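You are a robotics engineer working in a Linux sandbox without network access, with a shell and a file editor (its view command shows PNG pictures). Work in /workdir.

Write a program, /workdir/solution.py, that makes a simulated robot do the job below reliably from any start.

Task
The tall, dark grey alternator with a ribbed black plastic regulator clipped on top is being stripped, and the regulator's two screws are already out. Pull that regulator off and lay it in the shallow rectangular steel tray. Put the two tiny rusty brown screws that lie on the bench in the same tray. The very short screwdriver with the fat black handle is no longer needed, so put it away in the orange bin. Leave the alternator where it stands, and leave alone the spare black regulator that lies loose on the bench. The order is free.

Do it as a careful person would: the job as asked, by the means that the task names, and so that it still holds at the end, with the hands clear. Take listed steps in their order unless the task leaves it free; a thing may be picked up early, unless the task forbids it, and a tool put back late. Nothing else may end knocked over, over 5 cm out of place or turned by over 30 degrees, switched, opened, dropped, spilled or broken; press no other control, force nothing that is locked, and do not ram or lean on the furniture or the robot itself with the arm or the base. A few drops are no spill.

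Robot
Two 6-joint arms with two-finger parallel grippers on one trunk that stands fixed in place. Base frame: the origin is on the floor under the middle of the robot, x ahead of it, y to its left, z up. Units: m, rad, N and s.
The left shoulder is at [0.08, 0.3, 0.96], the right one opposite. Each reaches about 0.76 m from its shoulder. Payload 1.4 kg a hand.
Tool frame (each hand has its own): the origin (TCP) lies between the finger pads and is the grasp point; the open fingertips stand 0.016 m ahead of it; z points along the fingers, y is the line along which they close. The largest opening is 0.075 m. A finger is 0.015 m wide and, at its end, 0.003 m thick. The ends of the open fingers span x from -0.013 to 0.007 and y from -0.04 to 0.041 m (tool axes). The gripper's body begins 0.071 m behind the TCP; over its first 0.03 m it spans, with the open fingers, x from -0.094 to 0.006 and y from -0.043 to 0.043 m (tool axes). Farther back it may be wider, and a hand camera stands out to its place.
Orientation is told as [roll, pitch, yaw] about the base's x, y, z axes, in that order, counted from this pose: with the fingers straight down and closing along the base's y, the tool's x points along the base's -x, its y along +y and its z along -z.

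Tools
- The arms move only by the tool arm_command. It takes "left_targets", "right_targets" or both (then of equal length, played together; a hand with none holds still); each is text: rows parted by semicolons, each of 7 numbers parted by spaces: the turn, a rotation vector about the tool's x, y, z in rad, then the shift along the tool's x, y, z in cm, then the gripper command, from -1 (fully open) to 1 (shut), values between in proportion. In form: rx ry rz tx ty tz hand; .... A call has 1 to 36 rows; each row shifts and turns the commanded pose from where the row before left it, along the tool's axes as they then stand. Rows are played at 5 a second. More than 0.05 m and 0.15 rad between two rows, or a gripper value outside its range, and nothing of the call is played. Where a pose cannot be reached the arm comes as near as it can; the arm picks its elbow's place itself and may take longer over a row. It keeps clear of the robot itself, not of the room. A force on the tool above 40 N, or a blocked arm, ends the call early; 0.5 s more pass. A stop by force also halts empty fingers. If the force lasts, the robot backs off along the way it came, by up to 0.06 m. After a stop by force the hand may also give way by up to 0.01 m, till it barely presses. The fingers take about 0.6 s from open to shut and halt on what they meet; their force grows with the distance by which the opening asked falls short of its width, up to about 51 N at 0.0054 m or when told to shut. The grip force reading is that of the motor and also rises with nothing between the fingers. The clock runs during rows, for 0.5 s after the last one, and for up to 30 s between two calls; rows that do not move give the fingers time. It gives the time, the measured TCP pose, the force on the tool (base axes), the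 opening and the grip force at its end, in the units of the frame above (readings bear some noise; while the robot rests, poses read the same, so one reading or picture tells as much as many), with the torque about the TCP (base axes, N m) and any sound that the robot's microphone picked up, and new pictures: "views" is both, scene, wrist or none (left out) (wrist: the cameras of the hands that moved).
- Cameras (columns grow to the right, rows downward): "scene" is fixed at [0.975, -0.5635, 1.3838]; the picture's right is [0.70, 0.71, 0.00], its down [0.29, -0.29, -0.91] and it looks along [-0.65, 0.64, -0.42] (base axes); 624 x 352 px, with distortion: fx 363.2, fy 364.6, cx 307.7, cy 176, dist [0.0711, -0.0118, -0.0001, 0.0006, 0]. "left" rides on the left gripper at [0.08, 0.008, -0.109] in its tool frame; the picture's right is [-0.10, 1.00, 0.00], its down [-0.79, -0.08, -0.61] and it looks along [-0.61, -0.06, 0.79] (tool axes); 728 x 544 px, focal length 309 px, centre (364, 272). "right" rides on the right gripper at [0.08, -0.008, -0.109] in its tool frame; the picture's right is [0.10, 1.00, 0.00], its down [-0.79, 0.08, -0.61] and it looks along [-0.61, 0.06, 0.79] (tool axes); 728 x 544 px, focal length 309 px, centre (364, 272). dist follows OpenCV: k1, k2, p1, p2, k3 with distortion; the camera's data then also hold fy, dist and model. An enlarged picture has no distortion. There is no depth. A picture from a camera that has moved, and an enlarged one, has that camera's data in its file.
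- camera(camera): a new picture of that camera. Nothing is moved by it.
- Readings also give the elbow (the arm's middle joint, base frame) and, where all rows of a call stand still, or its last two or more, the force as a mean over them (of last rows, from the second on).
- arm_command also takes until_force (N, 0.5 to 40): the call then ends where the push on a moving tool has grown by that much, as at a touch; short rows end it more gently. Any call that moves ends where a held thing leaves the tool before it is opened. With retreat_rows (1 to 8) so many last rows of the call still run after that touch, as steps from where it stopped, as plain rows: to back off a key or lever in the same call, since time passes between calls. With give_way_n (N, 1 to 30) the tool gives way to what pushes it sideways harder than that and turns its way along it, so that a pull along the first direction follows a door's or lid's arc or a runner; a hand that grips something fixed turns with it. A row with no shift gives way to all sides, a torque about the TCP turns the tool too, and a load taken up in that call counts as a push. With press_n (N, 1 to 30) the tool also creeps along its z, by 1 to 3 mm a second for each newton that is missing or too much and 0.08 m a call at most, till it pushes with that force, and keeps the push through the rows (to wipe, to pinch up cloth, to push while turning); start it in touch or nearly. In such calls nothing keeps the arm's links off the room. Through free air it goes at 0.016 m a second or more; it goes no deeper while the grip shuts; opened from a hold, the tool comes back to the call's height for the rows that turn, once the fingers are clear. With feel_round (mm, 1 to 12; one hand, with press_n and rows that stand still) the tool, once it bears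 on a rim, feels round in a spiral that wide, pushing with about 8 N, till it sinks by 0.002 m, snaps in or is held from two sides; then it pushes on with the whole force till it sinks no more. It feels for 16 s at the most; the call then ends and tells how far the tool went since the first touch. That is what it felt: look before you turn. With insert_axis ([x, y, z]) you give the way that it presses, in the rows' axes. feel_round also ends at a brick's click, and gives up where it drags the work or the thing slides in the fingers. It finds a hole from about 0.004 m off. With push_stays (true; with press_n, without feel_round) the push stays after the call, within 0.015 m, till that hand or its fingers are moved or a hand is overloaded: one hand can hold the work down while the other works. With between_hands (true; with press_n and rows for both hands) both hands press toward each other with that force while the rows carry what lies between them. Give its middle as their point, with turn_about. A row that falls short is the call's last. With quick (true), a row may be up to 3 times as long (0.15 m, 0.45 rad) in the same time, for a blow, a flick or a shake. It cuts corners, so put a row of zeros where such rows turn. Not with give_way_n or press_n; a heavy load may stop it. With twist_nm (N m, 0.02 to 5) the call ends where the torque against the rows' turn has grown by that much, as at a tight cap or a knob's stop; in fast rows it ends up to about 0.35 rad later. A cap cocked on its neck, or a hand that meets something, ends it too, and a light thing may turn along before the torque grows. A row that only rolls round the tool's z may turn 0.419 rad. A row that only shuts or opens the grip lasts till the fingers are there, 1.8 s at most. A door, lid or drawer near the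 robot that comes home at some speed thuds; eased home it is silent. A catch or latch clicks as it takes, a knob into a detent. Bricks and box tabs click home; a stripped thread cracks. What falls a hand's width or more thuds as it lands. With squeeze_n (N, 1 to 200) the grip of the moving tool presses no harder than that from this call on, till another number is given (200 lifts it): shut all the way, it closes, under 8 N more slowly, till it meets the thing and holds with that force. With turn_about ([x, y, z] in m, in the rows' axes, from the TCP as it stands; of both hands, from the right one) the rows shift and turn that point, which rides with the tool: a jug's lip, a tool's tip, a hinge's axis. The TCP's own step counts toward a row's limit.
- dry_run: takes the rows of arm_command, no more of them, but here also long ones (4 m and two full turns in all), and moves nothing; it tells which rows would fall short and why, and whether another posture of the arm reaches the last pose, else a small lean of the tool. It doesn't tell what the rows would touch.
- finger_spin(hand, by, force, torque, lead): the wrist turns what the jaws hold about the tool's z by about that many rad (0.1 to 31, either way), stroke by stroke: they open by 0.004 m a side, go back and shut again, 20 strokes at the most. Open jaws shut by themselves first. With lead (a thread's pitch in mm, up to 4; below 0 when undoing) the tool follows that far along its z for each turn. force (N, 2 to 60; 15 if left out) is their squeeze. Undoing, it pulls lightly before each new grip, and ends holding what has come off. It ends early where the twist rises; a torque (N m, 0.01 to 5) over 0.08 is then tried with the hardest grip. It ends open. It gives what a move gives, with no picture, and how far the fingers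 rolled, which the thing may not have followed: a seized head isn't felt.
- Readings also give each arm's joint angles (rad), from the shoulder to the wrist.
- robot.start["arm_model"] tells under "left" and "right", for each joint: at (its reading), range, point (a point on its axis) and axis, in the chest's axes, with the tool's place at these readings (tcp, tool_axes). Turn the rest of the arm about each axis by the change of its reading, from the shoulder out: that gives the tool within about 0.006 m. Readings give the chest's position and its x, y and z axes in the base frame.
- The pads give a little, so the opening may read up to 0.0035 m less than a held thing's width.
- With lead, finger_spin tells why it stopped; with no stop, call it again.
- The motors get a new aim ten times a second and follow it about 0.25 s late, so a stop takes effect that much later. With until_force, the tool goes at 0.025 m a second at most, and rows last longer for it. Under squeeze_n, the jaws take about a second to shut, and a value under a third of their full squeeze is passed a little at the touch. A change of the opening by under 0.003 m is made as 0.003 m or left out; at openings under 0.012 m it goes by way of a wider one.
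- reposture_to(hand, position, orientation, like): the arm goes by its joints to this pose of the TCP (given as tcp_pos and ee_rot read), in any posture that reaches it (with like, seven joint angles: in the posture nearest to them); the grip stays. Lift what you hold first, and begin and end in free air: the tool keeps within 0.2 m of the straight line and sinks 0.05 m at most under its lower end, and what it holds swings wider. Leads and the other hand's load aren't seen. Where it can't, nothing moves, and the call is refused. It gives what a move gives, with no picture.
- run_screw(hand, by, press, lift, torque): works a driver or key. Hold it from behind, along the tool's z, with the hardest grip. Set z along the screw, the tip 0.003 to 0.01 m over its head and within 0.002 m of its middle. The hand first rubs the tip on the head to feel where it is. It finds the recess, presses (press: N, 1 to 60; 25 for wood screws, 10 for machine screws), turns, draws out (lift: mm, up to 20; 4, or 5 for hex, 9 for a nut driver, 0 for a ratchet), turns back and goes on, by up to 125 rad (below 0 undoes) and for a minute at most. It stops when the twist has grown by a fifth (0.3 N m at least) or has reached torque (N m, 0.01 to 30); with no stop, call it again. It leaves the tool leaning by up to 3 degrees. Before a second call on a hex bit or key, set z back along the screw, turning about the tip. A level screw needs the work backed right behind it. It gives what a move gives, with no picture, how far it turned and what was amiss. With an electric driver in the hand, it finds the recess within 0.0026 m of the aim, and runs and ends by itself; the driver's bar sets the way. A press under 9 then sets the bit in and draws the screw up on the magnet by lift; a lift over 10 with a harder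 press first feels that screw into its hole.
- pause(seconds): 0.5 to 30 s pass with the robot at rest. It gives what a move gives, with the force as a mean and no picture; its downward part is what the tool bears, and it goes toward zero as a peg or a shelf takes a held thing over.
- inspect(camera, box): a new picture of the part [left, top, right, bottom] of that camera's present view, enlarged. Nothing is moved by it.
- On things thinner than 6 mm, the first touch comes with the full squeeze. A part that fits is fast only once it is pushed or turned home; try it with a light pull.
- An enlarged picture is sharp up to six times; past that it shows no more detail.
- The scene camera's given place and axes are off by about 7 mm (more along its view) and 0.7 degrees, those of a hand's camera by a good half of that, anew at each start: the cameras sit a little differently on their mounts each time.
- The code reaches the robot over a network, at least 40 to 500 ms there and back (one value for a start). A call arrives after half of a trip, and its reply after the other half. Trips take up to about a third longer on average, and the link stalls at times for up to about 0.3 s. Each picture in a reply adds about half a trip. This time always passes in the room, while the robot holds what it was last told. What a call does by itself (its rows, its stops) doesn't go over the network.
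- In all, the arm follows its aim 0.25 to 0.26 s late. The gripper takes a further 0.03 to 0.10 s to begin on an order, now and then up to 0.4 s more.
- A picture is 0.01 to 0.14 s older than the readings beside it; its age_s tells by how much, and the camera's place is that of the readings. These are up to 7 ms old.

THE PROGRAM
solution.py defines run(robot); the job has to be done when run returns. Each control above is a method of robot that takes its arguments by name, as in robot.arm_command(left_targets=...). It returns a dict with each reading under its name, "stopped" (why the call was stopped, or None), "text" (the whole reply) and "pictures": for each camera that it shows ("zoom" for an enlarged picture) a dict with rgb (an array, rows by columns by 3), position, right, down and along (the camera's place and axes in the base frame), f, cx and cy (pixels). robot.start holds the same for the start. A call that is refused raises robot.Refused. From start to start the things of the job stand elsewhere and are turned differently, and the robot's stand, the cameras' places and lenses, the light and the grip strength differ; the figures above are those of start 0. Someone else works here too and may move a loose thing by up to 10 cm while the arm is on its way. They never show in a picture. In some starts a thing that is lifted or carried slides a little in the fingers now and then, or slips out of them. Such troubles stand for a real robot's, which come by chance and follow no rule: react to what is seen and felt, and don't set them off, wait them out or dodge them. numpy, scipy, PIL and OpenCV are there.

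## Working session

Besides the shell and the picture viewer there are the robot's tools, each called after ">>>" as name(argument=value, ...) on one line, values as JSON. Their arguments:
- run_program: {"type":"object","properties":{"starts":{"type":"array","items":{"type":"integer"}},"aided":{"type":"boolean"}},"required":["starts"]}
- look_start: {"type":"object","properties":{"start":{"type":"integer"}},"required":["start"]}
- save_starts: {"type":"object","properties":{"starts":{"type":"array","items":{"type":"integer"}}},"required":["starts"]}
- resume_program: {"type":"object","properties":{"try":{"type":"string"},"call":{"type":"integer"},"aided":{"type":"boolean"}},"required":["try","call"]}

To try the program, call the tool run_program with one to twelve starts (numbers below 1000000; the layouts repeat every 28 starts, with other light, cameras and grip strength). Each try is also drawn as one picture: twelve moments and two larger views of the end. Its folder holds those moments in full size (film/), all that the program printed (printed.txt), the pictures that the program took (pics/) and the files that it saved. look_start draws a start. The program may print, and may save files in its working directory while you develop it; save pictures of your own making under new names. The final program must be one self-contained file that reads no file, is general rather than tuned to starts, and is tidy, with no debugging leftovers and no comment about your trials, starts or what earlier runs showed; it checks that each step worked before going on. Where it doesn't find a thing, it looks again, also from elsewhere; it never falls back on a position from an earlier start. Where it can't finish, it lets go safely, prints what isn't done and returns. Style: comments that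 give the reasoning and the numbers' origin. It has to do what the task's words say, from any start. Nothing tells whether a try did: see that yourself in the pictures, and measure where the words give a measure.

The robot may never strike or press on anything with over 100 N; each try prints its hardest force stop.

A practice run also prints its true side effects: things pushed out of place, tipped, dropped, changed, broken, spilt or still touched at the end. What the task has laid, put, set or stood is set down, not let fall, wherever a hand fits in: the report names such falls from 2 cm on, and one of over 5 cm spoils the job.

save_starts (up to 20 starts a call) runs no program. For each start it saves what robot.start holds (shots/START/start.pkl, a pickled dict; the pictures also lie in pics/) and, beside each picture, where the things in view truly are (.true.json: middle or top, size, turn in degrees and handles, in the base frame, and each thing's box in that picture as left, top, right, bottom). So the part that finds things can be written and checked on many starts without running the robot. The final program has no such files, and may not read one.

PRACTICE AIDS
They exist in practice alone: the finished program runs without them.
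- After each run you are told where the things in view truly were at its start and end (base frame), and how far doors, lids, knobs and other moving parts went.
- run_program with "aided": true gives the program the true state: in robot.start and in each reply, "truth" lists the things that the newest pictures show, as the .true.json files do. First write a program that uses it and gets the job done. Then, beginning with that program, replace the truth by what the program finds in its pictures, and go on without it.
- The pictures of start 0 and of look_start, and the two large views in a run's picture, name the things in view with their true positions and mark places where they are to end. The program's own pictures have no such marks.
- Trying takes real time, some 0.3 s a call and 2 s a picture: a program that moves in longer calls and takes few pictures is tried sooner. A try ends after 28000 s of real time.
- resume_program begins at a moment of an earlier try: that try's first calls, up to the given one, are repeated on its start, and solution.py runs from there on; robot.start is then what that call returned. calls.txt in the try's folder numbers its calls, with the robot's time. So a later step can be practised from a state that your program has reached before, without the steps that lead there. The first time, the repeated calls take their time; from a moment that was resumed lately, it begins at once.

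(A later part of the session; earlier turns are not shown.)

```bash
cd /workdir; cat src/g_*.py
```

```text
# ---------------------------------------------------------------- finding things
# Shapes are in mm, as measured in calibrated hand pictures.

def mirrored(half):
    return list(half) + [(x, -y, z) for x, y, z in half[::-1]]


def arc(x, y, z, radius, first, last):
    return [(x + radius * np.cos(a), y + radius * np.sin(a), z)
            for a in np.linspace(first, last, 1 + int((last - first) / 15)) * DEG]


def rim(length, width, corner):
    x, y = length / 2 - corner, width / 2 - corner
    loop = mirrored(arc(x, y, 0, corner, 0, 90) + arc(-x, y, 0, corner, 90, 180))
    return loop + loop[:1]


def block(length, width, bottom, top):
    """Points all over a block about the origin."""
    ends = [(-length / 2, length / 2, -width / 2, width / 2, z) for z in (bottom, top)]
    return filled(wedge(*ends), 8) * MM


def alike(pose, other, tolerance):
    """A turn counts by how far it moves a point 50 mm from the origin."""
    return max(distance(pose[:3], other[:3]), 0.05 * abs(wrap(pose[3] - other[3]))) < tolerance


def around(point, radius=0.16):
    """An area that still holds a thing after someone has moved it by 10 cm."""
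    return point[:2] - radius, point[:2] + radius


def showing(views, pose):
    """The nearest few views that have this place in sight."""
    spots = pose[:3] + grid((-0.03, 0, 0.03), (-0.03, 0, 0.03), (0,))
    views = [view for view in views if view.sees(spots).mean() > 0.3]
    return sorted(views, key=lambda v: distance(v.place, pose[:3]) - v.sees(spots).mean())[:5]


def colour_at(views, points):
    """The usual colour that the views show at these points."""
    seen = [sample(v.rgb, v.pixels(points))[v.sees(points) > 0.5] for v in views]
    return np.median(np.concatenate(seen + [[(128, 128, 128)]]), 0)


class Thing:
    """Something to be found. Its least rating lies between what it gets and what clutter gets."""
    posts = ()  # upright cylinders that it takes up: x, y, radius, bottom and top over the bench
    period = np.pi  # it looks the same after this turn
    chart_step = 2 * MM

    def candidates(self, views, chart, room, last):
        """Poses with their ratings: a sweep over all places and yaws, then a fit of the best."""
        guesses = self.sweep(views, chart, room) + ([] if last is None else [last])
        found = []
        for pose in guesses:
            best = showing([view for view in views if not room.hidden(view.place, pose, 0.012)], pose)
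            if best:
                pose, rating = self.fit(best, pose, room)
                found.append((pose, rating - self.doubt(pose, room)))
        return found

    def doubt(self, pose, room):
        """What speaks against this pose, as so much less rating."""
        return 0

    def rated(self, views, area, room):
        """The poses in this area at which the thing may be with their ratings, the best first."""
        last, found = room.poses.get(self), []
        for pose, rating in self.candidates(views, Chart(*area, self.chart_step), room, last):
            ahead = 0 if last is None else last[3]
            pose = posed(pose, ahead + wrap(pose[3] - ahead, self.period), *pose[4:])
            # Where it was before, less proof will do.
            unmoved = last is not None and alike(pose, last, 0.012)
            if room.inland(pose) > -0.015:
                found.append((rating * (1.5 if unmoved else 1), pose))
        found.sort(key=lambda entry: -entry[0])
        log('  find', self.name, len(views), ' | '.join('%.2f %s %s' % (r, np.round(p[:3] * 1e3).astype(int), np.round(p[3:] / DEG).astype(int)) for r, p in found[:3]))
        return found

    def find(self, views, area, room, proof=1.0):
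        return [pose for rating, pose in self.rated(views, area, room)
                if rating > proof * self.least_rating]


class EdgedThing(Thing):
    """A thing that is known by its edges and by a colour."""
    least_rating = 0.15
    attitudes, yaw_step = [(0, 0, 0)], 4 * DEG  # the sweep's rise in mm, pitch and roll in degrees
    steps = posed((2 * MM, 2 * MM, 0), 2 * DEG)  # how the fit moves it

    def sweep(self, views, chart, room):
        z = room.bench + self.height
        field = functools.cache(lambda level: chart.edges(views, z + level))

        def rate(pose):
            points = placed(self.outline.points, pose)
            tx, ty, tz = turned(self.outline.tangents, pose).T
            levels = np.round((points[:, 2] - z) / 0.006) * 0.006
            weights = np.array([tx * tx - ty * ty, -2 * tx * ty])  # 0 for upright edges
            return sum(chart.correlate(field(level)[..., i], points[levels == level],
                                       weights[i, levels == level])
                       for level in set(levels[np.abs(tz) < 0.9]) for i in (0, 1))

        guesses = []
        for rise, pitch, roll in self.attitudes:
            poses = [posed((0, 0, z + rise * MM), yaw, pitch * DEG, roll * DEG)
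                     for yaw in np.arange(0, self.period, self.yaw_step)]
            guesses += [pose for pose in chart.best_poses(rate, poses, 30) if self.has_colour(
                showing(views, pose), pose)][:2 + 3 // len(self.attitudes)]
        return guesses

    def fit(self, views, pose, room):
        """The nearest pose whose edges lie on those in the pictures, and how well they do."""
        for blur in (2, 1):
            pose, rating = climb(lambda p: self.outline.match(views, p, blur), pose,
                                 self.steps * blur / 2, 3)
        # Stripes and clutter match just as well a little to the side; the thing itself does not.
        aside = [posed(point, *pose[3:]) for point in placed(grid((-7, 7), (-7, 7), (0,)) * MM, pose)]
        return pose, rating - max(0, self.outline.match(views, aside, 1).mean())


class Container(EdgedThing):
    """Known by the outer and the inner edge of its rim."""
    floor = 0.003  # over the bench

    def __init__(self, name, length, width, height, wall, corner, has_colour):
        rims = [rim(length - 2 * d, width - 2 * d, max(0, corner - d)) for d in (0, wall)]
        self.outline = Outline([np.array(line) * MM for line in rims], 4 * MM)
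        self.name, self.has_colour = name, has_colour
        self.size, self.height = np.array([length, width]) * MM, height * MM

    def way_in(self, stance):
        return raised(stance, self.height + CLEAR + DROOP)


def is_black(views, points):
    colour = colour_at(views, points)
    return colour.max() < 130 and np.ptp(colour) < 30


def is_grey(views, pose):
    colour = colour_at(views, placed(grid((-50, 0, 50), (-30, 0, 30), (0,)) * MM, pose))
    return colour.min() > 0.65 * colour.max()


def is_orange(views, pose):
    red, green, blue = colour_at(views, placed(grid((-60, 0, 60), (-30, 0, 30), (0,)) * MM, pose))
    return red > 2 * blue and green > 1.3 * blue and green > 0.3 * red


TRAY = Container("steel tray", 149, 100, 21, 2, 10, is_grey)
BIN = Container("orange bin", 166, 99, 68, 2.5, 0, is_orange)


# ---------------------------------------------------------------- the parts to be put away

class Part(Thing):
    """A thing to be picked up. It has: body, points all over it; grips, each an opening of the
    fingers and points on it that they may go round, the best grip first; widths, what a good grip
    may read; box, where it belongs; and places, the options (cost, x, y, heading) for its middle
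    in that box."""
    squeeze = 200  # N: no limit
    depth = 0.007  # the fingertips go so far past the point of the grip
    most_tip, tip_cost = 30 * DEG, 0.011  # how far from level it may be laid down; cost per rad
    blade = np.zeros((0, 3))  # points where it may or may not stick out further
    lift_speed = 0.05

    def grasps(self, pose, points, bearing):
        """Options (cost, stance) across the long axis; a loose thing lines up as the jaws shut.
        Tilted, the fingers get in between a thing and a wall."""
        options = []
        for swing, tilt in grid(np.arange(0, 360, 10), np.arange(-30, 31, 15)) * DEG:
            heading, roll = wrap(pose[3] + swing), np.sign(np.cos(swing)) * pose[5] + tilt
            askew = np.arcsin(turned([(1, 0, 0)], pose)[0] @ tool_axes(posed(pose, heading, 0, roll))[:, 1])
            if abs(wrap(heading - bearing)) < 110 * DEG and abs(askew) < 41 * DEG:
                cost = 0.03 * abs(askew) + 0.01 * abs(tilt) + 0.004 * abs(roll)
                options += [(cost + 0.01 * abs(lean - 30 * DEG) + 0.2 * distance(point, points.mean(0)),
                             backed_off(posed(at, heading, lean, roll), -self.depth))
                            for point, at in zip(points, placed(points, pose))
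                            for lean in np.arange(6, 63, 4) * DEG]
        return options

    def way_in(self, stance):
        """Along the fingers, but flat ones too come from a little above."""
        along = tool_axes(posed(stance, stance[3], min(stance[4], 72 * DEG), stance[5]))[:, 2]
        return stance - posed(0.04 * along)


class Screw(Part):
    """A 10 mm head on a short shank, known by its colour; it mostly stands on the shank."""
    name, height, least_rating, chart_step = "screw", 0.008, 0.6, MM
    body, posts = block(10, 10, -8, 4), np.array([(0, 0, 6, 0, 16)]) * MM
    grips, widths, squeeze, box = [(0.024, None)], (0.002, 0.014), 30, TRAY
    most_tip, tip_cost = 70 * DEG, 0.005
    # At the tray's near end, which leaves the rest of it to the regulator.
    places = [(0.1 * abs(x + 0.047) + 0.1 * abs(abs(y) - 0.02) + 0.004 * abs(heading), x, y, heading)
              for x, y, heading in grid(np.arange(-55, -34, 4) * MM, np.arange(-28, 29, 4) * MM,
                                        np.arange(-30, 41, 10) * DEG)]

    @staticmethod
    def rustiness(colours, step):
        """1 where a chart shows a screw's colour: darker and yellower than what is round it, with
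        red over green over blue by some 10 % each. Leads, bin and copper are far more vivid."""
        own = np.log(cv2.GaussianBlur(colours, (0, 0), 1.2 * MM / step) + 8)
        around = np.log(cv2.medianBlur(colours.astype(np.uint8), 2 * round(0.016 / step) + 1) + 8.0)
        red, yellow = own[..., 0] - own[..., 1], own[..., 1] - own[..., 2]
        cues = [(around - own).mean(2) / 0.25, (yellow - around[..., 1] + around[..., 2]) / 0.035,
                (red + 0.01) / 0.03, (0.24 - red) / 0.06, (0.22 - yellow) / 0.06,
                (0.45 - np.ptp(around, axis=2)) / 0.1]
        return np.clip(cues, 0, 1).prod(0)

    def candidates(self, views, chart, room, last):
        """Screw-sized rusty spots, but for those on the other things; lying, it is half as high."""
        return [(pose, rating) for height in (self.height, self.height / 2)
                for pose, rating in self.spots(views, chart, room.bench + height)
                if not room.taken(pose[:2], but=[self])]

    def spots(self, views, chart, z):
        colours, seen = chart.colours(views, z)
        for colour, shown in zip(colours, seen):  # the black fingers are no background
            colour[~shown] = np.median(colour[shown], 0) if shown.any() else 0
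        ranges = [np.linalg.norm(chart.xy - view.place[:2], axis=2) for view in views]
        seen &= np.where(seen, ranges, np.inf).argsort(0).argsort(0) < 4  # the four nearest views
        rust = sum(self.rustiness(colour, chart.step) * shown for colour, shown in zip(colours, seen))
        rust = (rust / min(len(views), 4)).astype(np.float32)
        ring = np.array(arc(0, 0, 0, 13, 0, 345)) * MM
        rating = cv2.GaussianBlur(rust, (0, 0), 2.5 * MM / chart.step)
        rating -= 2 * chart.correlate(rust, ring, 1 / len(ring))
        return [(posed((*chart.xy[i, j], z)), rating[i, j]) for i, j in chart.peaks(rating, 10, 0.006)]

    def grasps(self, pose, points, bearing):
        """From any side; under the alternator's overhang with flat fingers and their very tips."""
        angles = grid(np.arange(-90, 91, 10), np.arange(15, 90, 6), (-25, 0, 25)) * DEG
        return [(0.004 * abs(askew) + 0.006 * lean + 0.01 * abs(tilt),
                 backed_off(posed(pose, bearing + askew, lean, tilt), -0.003 - 0.004 * np.cos(lean)))
                for askew, lean, tilt in angles]


class Screwdriver(Part):
    """Known by its handle: a black rod with round ends on a paler ground. The origin is the
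    handle's middle, and x runs along it; the thin blade may be at either end."""
    name, height, least_rating = "screwdriver", 0.016, 0.45
    body, blade = block(62, 26, -16, 16), block(118, 4, -2, 2)
    posts = np.array([(x, 0, 14 if abs(x) < 30 else 9, 0, 34) for x in range(-54, 55, 12)]) * MM
    grips = [(0.042, grid(np.arange(-12, 13, 6), (-5, 0, 5), (0,)) * MM)]
    widths, depth, most_tip, box = (0.021, 0.036), 0.011, 90 * DEG, BIN
    places = [(0.02 * abs(x + 0.015), x, 0, 0) for x in np.arange(-20, 21, 4) * MM]
    steps = posed((3 * MM, 3 * MM, 0), 4 * DEG)
    # Points all round its silhouette: the share of the way to an end, and the outward direction.
    loop = np.array([(end, end * np.cos(a), np.sin(a)) for end in (-1, 1)
                     for a in np.linspace(-90, 90, 15) * DEG]
                    + [(share, 0, side) for side in (-1, 1) for share in np.linspace(-0.9, 0.9, 15)])

    def sweep(self, views, chart, room):
        # Inside the handle all views see black; on each side of it some view sees the ground.
        light = chart.lightest(views, room, self.height)
        inside = grid(np.arange(-26, 27, 4), (-10, -5, 0, 5, 10), (0,)) * MM
        sides = np.array_split(Outline([np.array(rim(92, 50, 24)) * MM], 3 * MM).points, 4)

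        def rate(pose):
            within, *beside = (chart.correlate(light, turned(points, pose), 1 / len(points))
                               for points in (inside, *sides))
            return np.min(beside, 0) - within

        yaws = np.arange(0, np.pi, 8 * DEG)
        return chart.best_poses(rate, grid([0], [0], [room.bench + self.height], yaws, [0], [0]), 10)

    def contrast(self, view, poses, width, room, dbg=False):
        """For each pose and point of the loop: 1 where it is far darker inside than outside, and
        whether the view shows that point."""
        axis, ray = turned([(1, 0, 0)], poses), unit(poses[:, None, :3] - view.place)
        side = unit(np.cross(axis, ray))
        share, along, across = self.loop.T[..., None]
        outward = along * np.cross(ray, side) + across * side
        # The handle is 64 mm long, with edges rounded by 8 mm, and 30 mm thick give or take 3.
        radial = outward - (outward * axis).sum(-1, keepdims=True) * axis
        radial /= np.linalg.norm(radial, axis=-1, keepdims=True) + 0.1
        points = poses[:, None, :3] + (24 * share * axis + 7.7 * radial + 8 * outward) * MM
        offsets = (1.5 * MM + width * np.array([0, 0.5, 1]).reshape(3, 1, 1, 1)) * outward
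        out, inner = (sample(view.light, view.pixels(points + s * offsets)) for s in (1, -1))
        shown = (view.sees(points) > 0.5) & ~room.walled_off(view.place, points + offsets[1])
        if dbg: return np.tanh(2 * (out - inner)).mean(0), shown, points
        return np.tanh(2 * (out - inner)).mean(0), shown

    def match(self, views, poses, width, room):
        ratings = []
        for view in views:
            steps, shown = self.contrast(view, poses, width, room)
            # Other black things fill a part of the outline; only the handle has no weak stretch.
            weakest = np.sort(np.where(shown, steps, 1))[:, :15].mean(1)
            # A glimpse does not count in full.
            usual = (steps * shown).sum(1) / np.maximum(shown.sum(1), 40)
            ratings.append(np.minimum(usual, (usual + weakest) / 2))
        # From some sides it is hidden, or stands against other black things.
        return np.average(np.sort(ratings, 0)[::-1][:3], 0, (2, 2, 1)[:len(views)])

    def fit(self, views, pose, room):
        for width in (6 * MM, 3 * MM):
            pose, rating = climb(lambda poses: self.match(views, poses, width, room), pose,
                                 self.steps * width / (6 * MM), 2)
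        return pose, rating


class FallenScrewdriver(Screwdriver):
    """After a fall it may lean on a rim or stand in a gap. It is then told from the clutter by
    being black where nothing was."""
    name, least_rating, chart_step = "fallen screwdriver", 0.5, 3 * MM
    steps = posed((3 * MM, 3 * MM, 3 * MM), 8 * DEG, 8 * DEG)

    def sweep(self, views, chart, room):
        guesses = super().sweep(views, chart, room)[:4]
        for point in room.newly_black(views, chart)[:4]:
            ray = unit(point - min((view.place for view in views), key=lambda eye: distance(eye, point)))
            poses = np.array([posed(point + way * ray, yaw, pitch) for way, yaw, pitch in grid(
                np.arange(-24, 25, 8) * MM, np.arange(0, 180, 18) * DEG, np.arange(-72, 91, 18) * DEG)])
            ratings = self.match(showing(views, point) or views, poses, 8 * MM, room)
            guesses += list(poses[np.argsort(-ratings)[:2]])
        return guesses

    def doubt(self, pose, room):
        if placed(self.body, pose)[:, 2].min() < room.bench - 0.012:
            return 1
        views = showing(room.first_views, pose)
        return max(0, self.fit(views, pose, room)[1] - 0.2) if views else 0


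class Regulator(EdgedThing, Part):
    """The regulator, right way up on the bench or in the tray. The origin is on its body's top,
    where that is widest; x points to its round cap, which goes over the alternator's shaft."""
    name, height, period, least_rating = "regulator", 0.018, 2 * np.pi, 0.27
    steps = posed((2 * MM, 2 * MM, 1.5 * MM), 2 * DEG)
    posts = np.array([(x, 0, 20, 0, 30) for x in (-8, 15, 40)]) * MM
    grips = [(opening * MM, np.array([point]) * MM)  # by its body, its socket or its cap
             for opening, point in ((58, (2, 0, -5)), (34, (-22, 0, -7)), (48, (47, 0, -8)))]
    widths, box = (0.009, 0.046), TRAY
    places = [(0.1 * abs(x - 0.018) + 0.1 * abs(y) + 0.01 * abs(heading), x, y, heading)
              for x, y, heading in grid(np.arange(-22, 27, 4) * MM, np.arange(-12, 13, 6) * MM,
                                        np.arange(-10, 21, 10) * DEG)]
    edges = [mirrored([(14, 12, 0), (14, 19.3, 0), (0, 21, 0), (-15.3, 11.8, 0), (-15.3, 9.3, 0),
                       (-28, 9.3, 0)]),  # body and socket
             mirrored([(-28, 9.3, 0), (-28, 9.3, -10.5)]),  # the socket's mouth
             mirrored([(11.5, 12, 0.9), (-6.5, 12, 0.9)]),  # the ribbed plate
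             arc(44.5, 0, 11.8, 14, 0, 360),  # the cap, and then two metal strips
             *[[(18, y, 6.8), (30, y, 6.8)] for y in (-6.6, -3.8, 3.8, 6.6)]]
    body = np.r_[block(86, 28, -16, 0) + (0.015, 0, 0), block(24, 24, 0, 12) + (0.044, 0, 0),
                 block(12, 60, -16, -12) + (0.024, 0, 0)]  # with its cap and its two ears

    def __init__(self):
        self.outline = Outline([np.array(line) * MM for line in self.edges], 1.5 * MM)

    def has_colour(self, views, pose):
        return is_black(views, placed(grid((-20, -10, 44), (-5, 5), (0,)) * MM, pose))

    def doubt(self, pose, room):
        """What lay here in the first pictures already is the spare one."""
        views = showing(room.first_views, pose)
        return 1 if views and self.fit(views, pose, room)[1] > 0.6 * self.least_rating else 0


class MountedRegulator(Regulator):
    """The regulator on the alternator. It is sought at that height, where the spare cannot match."""
    name, height, least_rating, lift_speed = "regulator on the alternator", 0.141, 0.2, 0.025
    posts, doubt, grips, widths = (), Thing.doubt, Regulator.grips[:1], (0.036, 0.046)

    def has_colour(self, views, pose):
        """The alternator's body, under the cap, is about as dark."""
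        under = placed(grid((14, 44, 74), (-30, 0, 30), (-100, -70, -40)) * MM, pose)
        return super().has_colour(views, pose) and is_black(views, under)

    def grasps(self, pose, points, bearing):
        """By the body's two sides, as upright as the arm's reach allows."""
        point = placed([(0.008, 0, -0.010)], pose)[0]
        return [(0.01 * lean, posed(point, wrap(pose[3] + flip), lean, np.cos(flip) * pose[5]))
                for flip, lean in grid((0, 180), np.arange(36, 72, 2)) * DEG]

    def way_in(self, stance):
        """Straight up: the shaft stands 20 mm deep in the cap, and the arm may sag by as much."""
        return raised(stance, 0.048)


class CrookedRegulator(MountedRegulator):
    """If it slips during the pull, its cap comes to lie on top of the shaft."""
    attitudes = [(5, 12, 0)]
    steps = posed((2 * MM, 2 * MM, 1.5 * MM), 2 * DEG, 3 * DEG, 3 * DEG)


class FallenRegulator(Regulator):
    """After a fall it may lean on the tray's rim or on the alternator."""
    name, height, least_rating, steps = "fallen regulator", 0.021, 0.3, CrookedRegulator.steps * 2
    attitudes = [(0, 0, 0), (0, 12, 0), (10, -8, 0), (8, 28, 0)] + [
        (rise, pitch, side * roll) for rise, roll in ((5, 22), (9, 45), (18, 45))
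        for pitch in (0, 16) for side in (1, -1)]
    yaw_step, chart_step = 8 * DEG, 3 * MM


class UpturnedRegulator(FallenRegulator):
    """Mostly it lands on its back; the origin is then on its underside."""
    edges = [mirrored([(30, 8, 0), (14, 8, 0), (14, 19, 0), (0, 21, 0), (-17, 11.8, 0)]),  # body
             mirrored([(-17, 8, -5.5), (-28, 8, -5.5)]),  # socket
             *[arc(43, 0, 2, radius, 0, 360) for radius in (10.5, 14)],  # the hollow cap
             *[arc(24, y, 1.2, radius, 0, 360) for y in (-23, 23) for radius in (3, 6.5)]]  # bushes
    body = (0, 0, -0.016) - Regulator.body * (-1, 1, 1)


class Alternator(Thing):
    """Its pose is that of the regulator on it."""
    # Its drum, which rounds off to the pulley that it stands on; the shaft or cap; the regulator's
    # socket; a lug with its web; and four bolts' bosses.
    posts = np.array([(44.5, 0, radius, bottom, top) for radius, bottom, top in
                      ((67, 34, 148), (61, 28, 34), (54, 23, 28), (32, 0, 23), (30, 148, 156))]
                     + [(-19, 0, 13, 120, 144), (-39, -39.5, 12, 35, 59), (-22, -31, 15, 35, 59)]
                     + [(44.5 + 70 * np.cos(a), 70 * np.sin(a), 8, 44, 100)
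                        for a in np.arange(29, 360, 90) * DEG]) * MM


ALTERNATOR, SCREWS = Alternator(), (Screw(), Screw())
SCREWDRIVER, TUMBLED = Screwdriver(), FallenScrewdriver()
SEATED, CROOKED = MountedRegulator(), CrookedRegulator()
REGULATOR, UPTURNED, FALLEN = LOOSE = Regulator(), UpturnedRegulator(), FallenRegulator()
```

```bash
cd /workdir; cat src/h_*.py; cat dev.py exp_state.py
```

```text
# ---------------------------------------------------------------- keeping clear

CLEAR = 0.012  # what the hand keeps from things: friction takes it up to 7 mm off its path
DROOP = 0.010  # and so much more than that below it


def gap_to(across, above):
    """Distance to an upright prism, from that to its footprint and the height over its top."""
    return np.hypot(np.maximum(across, 0), np.maximum(above, 0)) + np.minimum(np.maximum(across, above), 0)


def outside_box(points, pose, size):
    """How far points lie outside a rectangle on the bench; below 0 inside it."""
    return gap_to(*np.moveaxis(np.abs(in_frame(points, pose)[..., :2]) - np.divide(size, 2), -1, 0))


class Room:
    """The bench and the things on it that the hands have to keep clear of."""

    def __init__(self, bench_spots, views):
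        self.bench = float(np.median(bench_spots[:, 2]))
        self.front = float(np.percentile(bench_spots[:, 0], 2))  # its edge, but for stray spots
        self.first_views = self.views = views  # of the first and of the latest look round
        self.poses = {}  # where each thing was last seen
        self.posts = {}  # the upright cylinders that each takes up: x, y, radius, bottom, top

    def boxes(self):
        return [box for box in (TRAY, BIN) if box in self.poses]

    def inland(self, point):
        """How far a point is from the bench's edge; below 0 beyond it."""
        return point[0] - self.front

    def holds(self, box, part):
        """A thing that leans on the rim is not in; a tenth of its model may seem to, by error."""
        body = placed(part.body, self.poses[part])
        return np.percentile(outside_box(body, self.poses[box], box.size), 90) < 0

    def note(self, thing, pose):
        """What lies in a container goes with it."""
        if isinstance(thing, Container) and thing in self.poses:
            for part in [p for p in self.posts if isinstance(p, Part) and self.holds(thing, p)]:
                self.note(part, moved_along(self.poses[part], self.poses[thing], pose))
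        if thing is SEATED:
            self.note(ALTERNATOR, pose)
        self.clear_away(thing)
        self.poses[thing] = pose
        self.posts[thing] = [(*placed([(x, y, 0)], pose)[0, :2], *size) for x, y, *size in thing.posts]

    def clear_away(self, part):
        for form in LOOSE if part in LOOSE else (part,):
            self.posts.pop(form, None)

    def other_posts(self, but):
        return [post for thing, posts in self.posts.items() if thing not in but for post in posts]

    def taken(self, xy, but):
        return any(distance(xy, (x, y)) < radius + 2 * MM and bottom == 0
                   for x, y, radius, bottom, _ in self.other_posts(but))

    def hidden(self, eye, point, depth):
        """Does the line of sight go so deep through the alternator, well below its top?"""
        x, y, z = (np.linspace(point[:3], eye, 50) - self.bench * UP).T
        return any((gap_to(np.hypot(x - px, y - py) - radius,
                           np.maximum(z - min(top, 0.11), bottom - z)) < -depth).any()
                   for px, py, radius, bottom, top in self.posts.get(ALTERNATOR, ()))

    def walled_off(self, eye, points):
        """Which of these points a container's wall hides from this eye."""
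        hidden = np.zeros(points.shape[:-1], bool)
        for box in self.boxes():
            ends = in_frame(points, self.poses[box])
            sight = in_frame(eye, self.poses[box]) - ends
            for i, side in itertools.product((0, 1), (-1, 1)):
                share = (side * box.size[i] / 2 - ends[..., i]) / (sight[..., i] + 1e-9)
                at = ends + share[..., None] * sight
                hidden |= (0 < share) & (share < 1) & (at[..., 2] < MM) & (
                    np.abs(at[..., 1 - i]) < box.size[1 - i] / 2 + MM)
        return hidden

    def newly_black(self, views, chart):
        """Places that were empty in the first pictures and are black in these, plainest first."""
        heights = np.arange(0.014, 0.08, 0.012)
        change = np.array([cv2.GaussianBlur(
            chart.lightest(self.first_views, self, height) - chart.lightest(views, self, height),
            (0, 0), 0.008 / chart.step) for height in heights])
        return [np.r_[chart.xy[i, j], self.bench + heights[change[:, i, j].argmax()]]
                for i, j in chart.peaks(change.max(0), 8, 0.02)]

    def clearance(self, stance, shape, but=(), brush=0):
        """The least gap from the things to a hand in this stance; shape: points from its tips.
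        It may brush the posts by so much, but never a wall, which it would land on."""
        points = stance[:3] + shape @ tool_axes(stance).T
        height = points[:, 2] - self.bench
        gaps = [gap_to(np.hypot(points[:, 0] - x, points[:, 1] - y) - radius,
                       np.maximum(height - top, bottom - height)) + brush
                for x, y, radius, bottom, top in self.other_posts(but)
                if np.hypot(stance[0] - x, stance[1] - y) < 0.2 + radius]
        gaps += [gap_to(np.abs(outside_box(points, self.poses[box], box.size) + 1.5 * MM) - 1.5 * MM,
                        height - box.height) for box in self.boxes()]
        # Only the fingers go to the bench. The camera may dip below it, short of the drawer's pull.
        gaps.append(gap_to(self.front - 0.022 - points[:, 0], height)[shape[:, 2] < -0.08])
        return min(gap.min() for gap in gaps)

    def best_stance(self, hands, options, shape, way_in, *leeway):
        """Of (cost, stance) options, one in the hands' reach with room all along the way in, or
        None. A cost counts like so much less room."""
        best, top = None, -np.inf
        for cost, stance in sorted(options, key=lambda option: option[0]):
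            if CLEAR - cost <= top:
                break
            room, least, path = CLEAR, max(MM, top + cost), np.linspace(stance, way_in(stance), 5)
            for point in path:
                room = min(room, self.clearance(point, shape, *leeway)) if room > least else room
            if room > least and all(hand.reaches(end) for hand in hands for end in path[[-1, 0]]):
                best, top = stance, room - cost
        log('  stance', hands[0].side, None if best is None else (np.r_[best[:3] * 1e3, best[3:] / DEG], 'room %.1f' % (self.clearance(best, shape, *leeway) * 1e3)))
        return best

    def route(self, hand, goal, shape):
        """Stances between which straight moves are clear, by an A* search on a lattice along the
        direct way. A load stays low and over the bench if it can, so that a slip does no harm."""
        start = hand.stance
        ends = [(end, self.clearance(raised(end, -DROOP), shape)) for end in (start, goal)]

        def clear(stance):  # from a tight end the way has to lead out into the open
            needed = min(CLEAR, *(gap + 0.3 * distance(end[:3], stance[:3]) for end, gap in ends))
            return self.clearance(raised(stance, -DROOP), shape) > needed - 3 * MM

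        def risk(stance):
            if hand.load is None:
                return 0
            inland = self.inland(stance[:3] + tool_axes(stance) @ hand.load.middle)
            return max(0, stance[2] - max(start[2], goal[2])) + 3 * max(0, 0.01 - inland)

        def count(a, b, spacing):  # a turn counts by how far it swings the hand's body
            return 1 + int(np.linalg.norm((b - a) * [1, 1, 1, 0.06, 0.1, 0.1]) / spacing)

        def straight(a, b):
            return all(map(clear, np.linspace(a, b, 1 + count(a, b, 0.006))[1:-1]))

        if straight(start, goal):
            return [goal]
        origin, last = (0, 0, 0, 0), (count(start, goal, 0.01), 0, 0, 0)
        across = unit(np.cross(UP, goal[:3] - start[:3] + 1e-6))
        steps = np.array([(goal - start) / last[0], posed(0.01 * across), posed(0.01 * UP),
                          posed((0, 0, 0), 15 * DEG)])
        queue, parents = [(0, 0, origin, None)], {}
        while last not in parents:
            if not queue or len(parents) > 30000:
                raise Trouble(f"the {hand.side} hand finds no clear way")
            _, cost, node, parent = heapq.heappop(queue)
            if node in parents:
                continue
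            parents[node], stance = parent, start + node @ steps
            if node != origin and not (stance[2] > min(start[2], goal[2]) - MM and clear(stance)
                                       and hand.motor_pose(stance)):
                continue
            cost += 1 + risk(stance) / 0.01
            for new in node + np.r_[np.eye(4, dtype=int), -np.eye(4, dtype=int)]:
                if -3 <= new[0] <= last[0] + 3 and abs(new[3]) <= 4:  # estimate tripled, for speed
                    heapq.heappush(queue, (cost + 3 * np.abs(new - last).sum(), cost, tuple(new), node))
        nodes = [last]
        while nodes[0] != origin:
            nodes.insert(0, parents[nodes[0]])
        stances, corners = start + nodes @ steps, [0]
        while corners[-1] < len(nodes) - 1:
            corners.append(next(i for i in range(len(nodes) - 1, corners[-1], -1)
                                if i == corners[-1] + 1 or straight(stances[corners[-1]], stances[i])))
        log('  route', len(parents), len(corners) - 1)
        return list(stances[corners[1:]])

    def bare_bench(self, chart):
        """Where the chart shows bare bench: pale, grey and without lines, such as a lead's or the
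        front edge's. Dirt has no direction and does not count."""
        colours, seen = chart.colours(self.views, self.bench)
        colour = (colours * seen[..., None]).sum(0) / np.maximum(seen.sum(0), 1)[..., None]
        colour = cv2.GaussianBlur(colour.astype(np.float32), (0, 0), 2 * MM / chart.step)
        lines = cv2.GaussianBlur(chart.edges(self.views, self.bench), (0, 0), 3 * MM / chart.step)
        pale = colour.min(2) > np.maximum(0.7 * colour.max(2), 0.4 * np.percentile(colour, 85))
        return pale & (np.linalg.norm(lines, axis=2) < 0.27)
import pickle
np.set_printoptions(linewidth=170,suppress=True,precision=1)
LOGF=[]
def log(*a):
    if not LOGF: LOGF.append(open('log.txt','w'))
    print(*a,file=LOGF[0],flush=True)
def pack(v): return dict(rgb=v.rgb,axes=v.axes,place=v.place,f=v.focal,cx=v.centre[0]+.5,cy=v.centre[1]+.5,clear=v.clear.astype(np.uint8))
def unpack(d):
    v=View(d,d['axes'],d['place']);v.clear=d['clear'].astype(np.float32);return v
def _dev():
    n=[0]
    def wrap_(name):
        f=getattr(Hand,name)
        def g(self,*a,**k):
            v=f(self,*a,**k);n[0]+=1
            pickle.dump(pack(v),open('%s%02d.pkl'%(name,n[0]),'wb'));log('   %s%02d'%(name,n[0]),self.side);return v
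        setattr(Hand,name,g)
    wrap_('look');wrap_('zoom')
    ri=Room.__init__
    def init(self,P,views):
        ri(self,P,views);pickle.dump(dict(points=P,bench=self.bench,survey=[pack(v) for v in views],balanced=1),open('data.pkl','wb'))
    Room.__init__=init
if __name__!='__main__': _dev()

# state dumps for the resume harness: state_CALL.pkl
def _things():
    d={n:o for n,o in globals().items() if isinstance(o,Thing)};d.update(S0=SCREWS[0],S1=SCREWS[1]);return d
class _Robot:
    def __init__(s,r): s.r=r;s.n=0;s.start=r.start;s.Refused=r.Refused
    def __getattr__(s,k):
        def f(**a):
            s.n+=1;return getattr(s.r,k)(**a)
        return f
def dump_state(job,tag):
    class P(pickle.Pickler):
        def persistent_id(s,o):
            if isinstance(o,type) and o.__module__==__name__ and o.__name__ in globals(): return ('g',o.__name__)
            if isinstance(o,Thing): return ('t',next(n for n,t in _things().items() if t is o))
            if isinstance(o,View): return ('v',next((i for i,v in enumerate(job.room.first_views) if v is o),0))
            if isinstance(o,_Robot): return ('r',0)
    n=job.hands[0].robot.n;P(open('state%03d.pkl'%n,'wb')).dump(job);log('STATE',n,tag)
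def load_state(folder,n,robot=None):
    vs=[unpack(x) for x in pickle.load(open(folder+'/data.pkl','rb'))['survey']]
    class U(pickle.Unpickler):
        def persistent_load(s,p): return {'g':globals(),'t':_things(),'v':vs,'r':[robot]}[p[0]][p[1]]
    job=U(open(folder+'/state%03d.pkl'%n,'rb')).load();job.room.views=job.room.first_views
    for h in job.hands:
        if h.load is not None and not hasattr(h.load,'body'): h.load.body=h.load.points[:len(h.load.part.body)]
    return job
def _dev2():
    global run
    r0,adv,pk=run,Job.advance,Job.pick
    run=lambda robot:r0(_Robot(robot))
    def advance(job,part): dump_state(job,'advance '+part.name);return adv(job,part)
    def pick(job,hand,part,form): pk(job,hand,part,form);dump_state(job,'picked %s %s'%(part.name,hand.side))
    Job.advance,Job.pick=advance,pick
if __name__!='__main__': _dev2()

# dev: resume from a dumped state; res.txt = "RUN_startS call part-name [drop mm] [stop]"
def run(robot):
    L=open('/workdir/res.txt').read().strip().split('\n');open('/workdir/res.txt','w').write('\n'.join(L[1:]));a=L[0].split();print(a);rb=_Robot(robot);rb.n=int(a[1]);log('RES',a)
    folder='/workdir/runs/'+a[0];job=load_state(folder,int(a[1]),rb)
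    open('data.pkl','wb').write(open(folder+'/data.pkl','rb').read())
    part=_things()[a[2]]
    if 'drop' in a:
        at=float(a[a.index('drop')+1])*MM;mv=Hand.move;done=[0]
        def move(self,stance,speed=0.12,**o):
            if self.load is not None and done[0]>=0:
                d=distance(self.stance[:3],stance[:3])
                if done[0]+d>at:
                    r=mv(self,self.stance+(stance-self.stance)*(at-done[0])/d,speed,**o);done[0]=-1
                    print('DROP at',self.stance[:3]*1e3);log('DROP at',self.stance[:3]*1e3)
                    self.set_opening(min(self.reading.opening+.012,.075));self.robot.pause(seconds=.5)
                    return {**r,'stopped':'dev drop'}
                done[0]+=d
            return mv(self,stance,speed,**o)
        Hand.move=move
    if 'stop' in a:
        try: job.advance(part)
        except Trouble as t: log('TROUBLE',t)
        dump_state(job,'fell');job.look_at(job.room.poses[part]);return
    print(job.put_away(part));job.park()
```

```bash
cd /workdir; cat src/i_*.py
```

```text
# ---------------------------------------------------------------- the job

WHOLE_BENCH = (0.25, -0.6), (0.8, 0.6)  # all that the arms can reach
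SPARE = 0.010  # the fingers open by so much to let go
ATTEMPTS = 8  # rounds of looking and acting for one part; the screwdriver needs three at best


def bearing(hand, point):
    return np.arctan2(*(point[:2] - hand.chain.shoulder[:2])[::-1])


class Load:
    """What a hand holds, as points from its fingertips in the tool's axes."""

    def __init__(self, part, form, pose, stance):
        """The jaws have lined the thing up with themselves and centred it, but left its pitch."""
        axes, swing = tool_axes(stance), np.cos(pose[3] - stance[3])
        ahead, pitch = np.sign(swing), np.arctan2(np.sin(pose[4]), np.cos(pose[4]) * abs(swing))
        self.part, self.flip = part, np.arccos(ahead)
        self.lean = stance[4] - ahead * pitch  # at which it is level
        self.origin = (pose[:3] - stance[:3]) @ axes * (1, 0, 1)
        lined_up = posed(pose, stance[3] + self.flip, pitch, ahead * stance[5])
        self.body, blade = (self.origin + turned(p, lined_up) @ axes for p in (form.body, form.blade))
        self.points, self.middle = np.r_[self.body, blade], self.body.mean(0)

    def resting(self, x, y, floor, heading, lean):
        """The stance in which it rests on this floor with its middle at x, y."""
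        axes = tool_axes(posed((x, y, floor), heading, lean))
        xy = (x, y) - axes[:2] @ self.middle
        return posed((*xy, floor - (self.body @ axes[2]).min()), heading, lean)

    def pose_below(self, stance, bench):
        xy = stance[:2] + tool_axes(stance)[:2] @ self.origin
        return posed((*xy, bench + self.part.height), stance[3] + self.flip)


class Job:
    def __init__(self, robot):
        self.hands = [Hand(robot, side) for side in ("left", "right")]
        self.room = None
        self.laid = set()  # the parts that were set down where they belong and not touched since
        self.mishaps = 0

    def prepare(self):
        """Look over the bench, calibrate the arms on it, and note where things seem to be."""
        for hand in self.hands:  # up and back from the bench's edge first
            hand.move(posed((0.33, hand.stance[1], hand.chain.points[1, 2] + 0.02), 0, 10 * DEG))
        shots = {hand: survey(hand) for hand in self.hands}
        for hand in self.hands:
            hand.find_fingers(shots[hand])
        spots = calibrate(self.hands, [(hand, *shot) for hand in self.hands for shot in shots[hand]])
        for hand in self.hands:
            grey = colour_at([hand.view(*shot) for shot in shots[hand]], spots)
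            # No channel is dimmed, so that overexposed white stays white.
            hand.balance, hand.home = grey.max() / grey, hand.stance
        self.room = Room(spots, [hand.view(*shot) for hand in self.hands for shot in shots[hand]])
        log('bench %.4f' % self.room.bench)
        for thing in (TRAY, BIN, SEATED, SCREWDRIVER, *SCREWS):
            found = thing.find(self.room.views, WHOLE_BENCH, self.room, proof=0.7)
            if found:
                self.room.note(thing, found[0])
        for thing in (SEATED, BIN, TRAY):  # the hands do not go down before these are known
            if thing not in self.room.poses:
                self.locate(thing)

    # ------------------------------------------------------------ moving

    def hand_for(self, point):
        """The hand that holds something, or else the nearer one; the one on the tray's side
        counts as 12 cm nearer, since most of the work is its own."""
        tray = self.room.poses.get(TRAY, np.zeros(3))
        return min(self.hands, key=lambda hand: (
            hand.load is None,
            distance(hand.chain.shoulder, point[:3]) - 0.12 * (hand.chain.shoulder[1] * tray[1] > 0)))

    @staticmethod
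    def shape(hand, opening=0):
        points = gripper_points(max(opening, hand.reading.opening))
        return points if hand.load is None else np.r_[points, hand.load.points]

    def check_hold(self, hand, stopped):
        if hand.load is not None and stopped:
            hand.set_opening(0)  # time for the fingers to shut, if they are empty
        if hand.load is not None and hand.reading.opening < 0.0015:
            load, hand.load = hand.load, None
            self.room.poses[load.part] = load.pose_below(hand.stance, self.room.bench)
            raise Trouble(f"the {load.part.name} slipped out of the fingers")

    def step(self, hand, stance, speed):
        stopped = hand.move(stance, speed)["stopped"]
        log('   step', hand.side, np.r_[stance[:3] * 1e3, stance[3:] / DEG], (hand.stance - stance)[:3] * 1e3, '%.1f' % (hand.reading.opening * 1e3), hand.reading.force)
        self.check_hold(hand, stopped)
        if stopped:
            raise Trouble(f"the {hand.side} hand was stopped: {stopped}")

    def travel(self, hand, goal):
        for stance in self.room.route(hand, goal, self.shape(hand)):
            self.step(hand, stance, 0.12 if hand.load is None else 0.08)

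    def park(self, but=None):
        for hand in self.hands:
            if hand is not but and hand.load is None and distance(hand.stance[:3], hand.home[:3]) > 0.03:
                self.travel(hand, hand.home)

    def go_in(self, hand, stance, start):
        """From the start of the way in to its end, gently; returns what is missing of it."""
        if distance(hand.stance[:2], start[:2]) > 0.004:
            self.step(hand, start, 0.04)
        # A flat way leads under an overhang, where a few mm of height count: it is crept all along.
        back, stopped = unit(start[:3] - stance[:3]), None
        if back[2] > 0.6:  # friction alone reads up to 15 N
            stopped = hand.move(stance + posed(0.008 * back), 0.04, until_force=18)["stopped"]
        miss = stance[:3] - hand.stance[:3] if stopped else hand.creep(stance)
        self.check_hold(hand, stopped)
        return miss

    # ------------------------------------------------------------ looking

    def look_at(self, point):
        """Pictures of a place from three sides, each as steep as the arm's reach allows. The hand
        stays short of the alternator's shaft: the back of the bench is full of tall things."""
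        room, hand, views = self.room, self.hand_for(point), []
        farthest = room.posts[ALTERNATOR][0][0] if ALTERNATOR in room.posts else room.front + 0.08
        self.park(but=hand)
        for side in np.array([30, 0, -30]) * DEG * np.sign(hand.stance[1] - point[1]):
            heading = bearing(hand, point) - side
            options = [(0.03 * lean + 0.1 * way + 0.02 * abs(askew),
                        backed_off(posed(point, heading + askew, lean), way))
                       for way, askew, lean in grid((0.11, 0.14, 0.18, 0.22),
                                                    np.arange(-20, 21, 10) * DEG,
                                                    np.arange(10, 61, 5) * DEG)]
            options = [(cost + 0.02 * room.hidden(stance[:3] + tool_axes(stance) @ CAMERA, point, -0.006),
                        stance) for cost, stance in options if stance[0] < farthest]
            stance = room.best_stance([hand], options, self.shape(hand, WIDEST),
                                      lambda s: raised(s, -0.025))
            if stance is not None:
                self.travel(hand, stance)
                if hand.load is None and hand.reading.opening < 0.04:  # they are in the view
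                    hand.set_opening(WIDEST)
                views.append(hand.look())
        for box in (TRAY, BIN):
            if views and box in room.poses and distance(room.poses[box][:2], point[:2]) < 0.16:
                for pose in box.find(views, around(room.poses[box], 0.2), room, proof=1.6)[:1]:
                    room.note(box, pose)
        return views

    def spot(self, forms, lead):
        """Look at one place; returns the form of a thing that fits best there, or None."""
        views = self.look_at(lead)
        found = [(rating / form.least_rating, form, pose) for form in forms if views
                 for rating, pose in form.rated(views, around(lead), self.room)]
        proof, form, pose = max(found, key=lambda entry: entry[0], default=(0, None, None))
        if proof < 1:
            return None
        self.room.note(form, pose)
        return form

    def leads(self, forms):
        """Places to look at: where the thing was, where a new look round suggests, and the nooks
        that this does not see into."""
        room = self.room
        yield from [room.poses[form] for form in forms if form in room.poses][:1]
        self.park()
        room.views = [hand.view(*shot) for hand in self.hands if hand.load is None
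                      for shot in survey(hand)]
        yield from forms[0].find(room.views, WHOLE_BENCH, room, proof=0.5)[:2]
        nooks = [room.poses[box][:2] for box in (TRAY, BIN) if box in room.poses]
        if ALTERNATOR in room.poses:
            nooks += list(placed(grid((0.04,), (-0.12, 0.12), (0,)), room.poses[ALTERNATOR])[:, :2])
        for xy in nooks:
            yield np.r_[xy, room.bench + forms[0].height]

    def locate(self, *forms):
        """Find a thing in one of the forms that it may have now; returns that form."""
        for lead in self.leads(forms):
            form = self.spot(forms, lead)
            if form:
                return form
        raise Trouble(f"the {forms[0].name} was not found")

    def locate_regulator(self):
        if REGULATOR not in self.room.poses:
            return self.locate(SEATED)
        form, place = (REGULATOR, REGULATOR) if REGULATOR in self.laid else (CROOKED, SEATED)
        return self.spot([form], self.room.poses[place]) or self.locate(*LOOSE)

    def moved_box(self, view):
        """A container that this view plainly shows in a new place, or None."""
        for box in (TRAY, BIN):
            found = box.find([view], around(self.room.poses[box], 0.2), self.room, proof=2)
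            if found and not alike(found[0], self.room.poses[box], 0.014):
                return box
        return None

    def confirm(self, hand, thing):
        """A last look from the start of the way in: is the thing still there? So flat a view tells
        little of a small thing's distance, so it only corrects the pose sideways."""
        view, pose = hand.look(), self.room.poses[thing]
        if view.place[2] < pose[2] + 0.01:  # behind flat fingers the camera sees nothing of it
            return True
        if isinstance(thing, Container):
            found = thing.find([view], around(pose, 0.2), self.room)
            return bool(found) and alike(found[0], pose, 0.008)
        if self.moved_box(view):
            return False
        if isinstance(thing, (Screw, MountedRegulator)):
            view = hand.zoom(view, pose[:3], 0.05)
        ray = unit(pose[:3] - view.place)
        across = unit(np.cross(ray, UP))
        for seen in thing.find([view], around(pose, 0.08), self.room, proof=0.6):
            miss = seen[:3] - pose[:3]
            if np.linalg.norm(np.cross(miss, ray)) < 0.007 and np.linalg.norm(miss) < 0.02:
                log('   sideways %.1f' % (miss @ across * 1e3))
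                self.room.note(thing, pose + posed(miss @ across * across))
                return True
        return False

    def approach(self, hand, thing, plan, way_in):
        """Go to the start of the way in, and again if things have moved; returns the stance."""
        poses, unmoved = self.room.poses, False
        for _ in range(4):
            self.park(but=hand)
            before, stance = dict(poses), plan()
            if stance is None:
                raise Trouble(f"the {hand.side} hand finds no room at the {thing.name}")
            self.travel(hand, way_in(stance))
            if unmoved or self.confirm(hand, thing):
                return moved_along(stance, before[thing], poses[thing])
            self.locate(thing)
            unmoved = all(alike(before[t], poses[t], 0.008) for t in (thing, TRAY, BIN))
        raise Trouble(f"the {thing.name} does not keep still")

    # ------------------------------------------------------------ picking up and laying down

    def way_in(self, form, stance):
        return (BIN if self.room.holds(BIN, form) else form).way_in(stance)

    def grasp(self, hand, form):
        """The opening and the stance of the grip with the most room, or None."""
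        room, pose, found = self.room, self.room.poses[form], []
        leeway = [ALTERNATOR if isinstance(form, MountedRegulator) else form], 3 * MM
        for rank, (opening, points) in enumerate(form.grips):
            # No wall may come between the fingers, and neither of them below the bench.
            jaws = np.r_[gripper_points(opening), grid((0,), np.linspace(-1, 1, 17) * opening / 2, (0,))]
            options = [(cost, raised(stance, max(0, room.bench - stance[2] + np.abs(
                tool_axes(stance)[2, :2]) @ (0.005, opening / 2))))
                       for cost, stance in form.grasps(pose, points, bearing(hand, pose))]
            stance = room.best_stance([hand], options, jaws, functools.partial(self.way_in, form), *leeway)
            if stance is not None:
                gap = min(room.clearance(stance, jaws, *leeway), CLEAR)
                found.append((gap - 3 * MM * rank, opening, stance))
        return max(found, key=lambda entry: entry[0])[1:] if found else None

    def pick(self, hand, part, form):
        def plan():
            opening, stance = self.grasp(hand, form) or (hand.reading.opening, None)
            hand.set_opening(opening)
            return stance

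        stance = self.approach(hand, form, plan, functools.partial(self.way_in, form))
        top, opening = self.way_in(form, stance), hand.reading.opening
        if np.abs(self.go_in(hand, stance, top)).max() > 0.006:
            trouble = "met something"
        else:
            hand.set_opening(0, squeeze_n=form.squeeze)
            log('  grip %.1f' % (hand.reading.opening * 1e3), hand.reading.force)
            trouble = f"shut to {hand.reading.opening / MM:.1f} mm"
            if form.widths[0] < hand.reading.opening < form.widths[1]:
                hand.load = Load(part, form, self.room.poses[form], hand.stance)
                self.room.clear_away(part)
                self.laid.discard(part)
                if self.lift(hand, stance, top, form.lift_speed):
                    return
                hand.load, trouble = None, "could not lift"
            hand.set_opening(opening)
        self.step(hand, top, 0.05)
        raise Trouble(f"the fingers {trouble} at the {form.name}")

    def lift(self, hand, stance, top, speed):
        """Straight up if there is room, as the way in may begin beyond the bench's edge."""
        path = np.linspace(stance, raised(stance, top[2] - stance[2]), 5)
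        gaps = [self.room.clearance(point, self.shape(hand)) for point in path]
        if min(gaps) > min(gaps[0], 0.008) - MM and hand.reaches(path[-1]):
            top = path[-1]
        stopped = hand.move(top, speed)["stopped"]
        log('   lift', (hand.stance - top)[:3] * 1e3, '%.1f' % (hand.reading.opening * 1e3), hand.reading.force)
        self.check_hold(hand, stopped)
        return distance(hand.stance[:3], top[:3]) < 0.022

    def let_go(self, hand, stance, top):
        """Lower the load till it rests, open a little, and draw back."""
        lowest = [(points @ tool_axes(stance)[2]).min() for points in (hand.load.points, hand.load.body)]
        if self.go_in(hand, stance, top)[2] < -0.02 - np.ptp(lowest):  # a blade may touch first
            self.step(hand, top, 0.05)
            raise Trouble(f"the {hand.load.part.name} met something on its way down")
        self.release(hand, top)

    def release(self, hand, top):
        self.room.note(hand.load.part, hand.load.pose_below(hand.stance, self.room.bench))
        hand.load = None
        hand.set_opening(min(hand.reading.opening + SPARE, WIDEST))
        self.step(hand, top, 0.05)

    def leans(self, load):
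        """Options (cost, lean) to lay a load down; at another lean it lands on one end."""
        tips = [(abs(wrap(change, np.pi)), load.lean + change) for change in np.arange(-180, 180, 5) * DEG]
        return [(load.part.tip_cost * tip, lean) for tip, lean in tips
                if 0 < lean < 72 * DEG and tip < load.part.most_tip + DEG]

    def lay_in(self, hand, box):
        def plan():
            pose, floor = self.room.poses[box], self.room.bench + box.floor
            options = [(cost + more, hand.load.resting(*placed([(x, y, 0)], pose)[0, :2], floor,
                                                       pose[3] + heading, lean))
                       for cost, x, y, heading in hand.load.part.places
                       for more, lean in self.leans(hand.load)]
            shape = self.shape(hand, hand.reading.opening + SPARE)
            for short in (0, 0.005, 0.01):  # where the hand does not fit, it lets go just above
                stance = self.room.best_stance(
                    [hand], [(cost, raised(stance, short)) for cost, stance in options], shape, box.way_in)
                if stance is not None:
                    return stance
            return None

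        stance = self.approach(hand, box, plan, box.way_in)
        part = hand.load.part
        self.let_go(hand, stance, box.way_in(stance))
        self.laid.add(part)

    def free_places(self, load, toward):
        """Options (cost, stance) to lay a load on bare bench, well away from its edge."""
        room, chart, options = self.room, Chart((0.3, -0.3), (0.62, 0.3), 2 * MM), []
        bare = room.bare_bench(chart)
        footprint = grid(np.arange(-15, 40, 3), np.arange(-24, 25, 3), (0,)) * MM
        for heading in np.arange(-50, 51, 10) * DEG:
            covered = 1 - chart.correlate(bare, footprint @ turn([0, 0, -heading]), 1 / len(footprint))
            for i, j in np.argwhere(covered[::2, ::2] < 0.08) * 2:
                point = np.r_[chart.xy[i, j], room.bench]
                inland = room.inland(point)
                if inland > 0.016 and all(outside_box(point, room.poses[box], box.size) > 0
                                          for box in (TRAY, BIN)):
                    cost = (0.05 * covered[i, j] + 0.002 * abs(heading) + 0.3 * max(0, 0.03 - inland)
                            + 0.05 * distance(point[:2], toward[:2]))
                    options += [(cost + 0.01 * abs(lean - load.lean), load.resting(*point, heading, lean))
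                                for lean in np.array([26, 32, 38, 44]) * DEG]
        return options

    def lay_on_bench(self, hands, toward):
        """The first hand lays its load where all these hands reach it."""
        hand, part = hands[0], hands[0].load.part
        for _ in range(3):
            stance = self.room.best_stance(hands, self.free_places(hand.load, toward),
                                           self.shape(hand, part.grips[0][0]), part.way_in)
            if stance is None:
                break
            self.travel(hand, part.way_in(stance))
            moved = self.moved_box(hand.look())
            if not moved:
                return self.let_go(hand, stance, part.way_in(stance))
            self.locate(moved)
        raise Trouble(f"there is no free place for the {part.name}")

    # ------------------------------------------------------------ the steps

    def advance(self, part):
        """Look where the part is and bring it one stage on; True once it is seen in its place."""
        room = self.room
        taker = min(self.hands, key=lambda h: distance(h.chain.shoulder, room.poses[part.box][:3]))
        hand = next((hand for hand in self.hands if hand.load is not None), None)
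        if hand is None:
            form = self.locate_regulator() if part is REGULATOR else self.locate(part)
            inside = room.holds(part.box, form)
            if inside and part in self.laid:
                return True
            near = self.hand_for(room.poses[form])
            hand = next((hand for hand in sorted(self.hands, key=lambda h: h is not near)
                         if self.grasp(hand, form) is not None), None)
            if hand is None:
                if inside:  # it fell in, and where the fingers cannot set it right
                    return True
                raise Trouble(f"no hand gets at the {form.name}")
            self.pick(hand, part, form)
        if hand is taker:
            self.lay_in(hand, part.box)
        else:  # neither arm reaches both ends of the bench
            self.lay_on_bench([hand, taker], room.poses[part.box])
        return False

    def unload(self, hand):
        """Get rid of a load without letting it fall: on bare bench, or else on what is below."""
        try:
            self.lay_on_bench([hand], hand.stance)
        except Trouble:
            if hand.load is not None:
                top = hand.stance
                hand.move(np.r_[top[:2], self.room.bench, top[3:]], 0.025, until_force=15)
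                self.release(hand, top)

    def put_away(self, part):
        """Returns None when it is done, or else what stood in the way."""
        troubles = []
        for _ in range(ATTEMPTS):
            log('==', part.name)
            try:
                if self.advance(part):
                    return None
            except Trouble as trouble:
                log('TROUBLE', trouble)
                self.mishaps += 1
                troubles.append(str(trouble))
                if troubles.count(troubles[-1]) == (4 if "slipped" in troubles[-1] else 2):
                    break
        for hand in self.hands:
            if hand.load is not None:
                self.unload(hand)
        return troubles[-1] if troubles else "it was not seen there"


def run(robot):
    # The screws go first: they lie on the only free strip of the bench, where the screwdriver
    # changes hands and where a falling regulator would hit them.
    parts = (*SCREWS, SCREWDRIVER, REGULATOR)
    job, undone = Job(robot), dict.fromkeys(parts, "it was not begun")
    try:
        job.prepare()
        for _ in range(2):  # after a mishap all is looked over once more
            for part in parts:
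                undone[part] = job.put_away(part)
            if not job.mishaps:
                break
        job.park()
    except (Trouble, robot.Refused) as trouble:
        print(f"Stopped: {trouble}.")
    for part, reason in undone.items():
        if reason:
            print(f"Not done: the {part.name} into the {part.box.name}: {reason}.")
```

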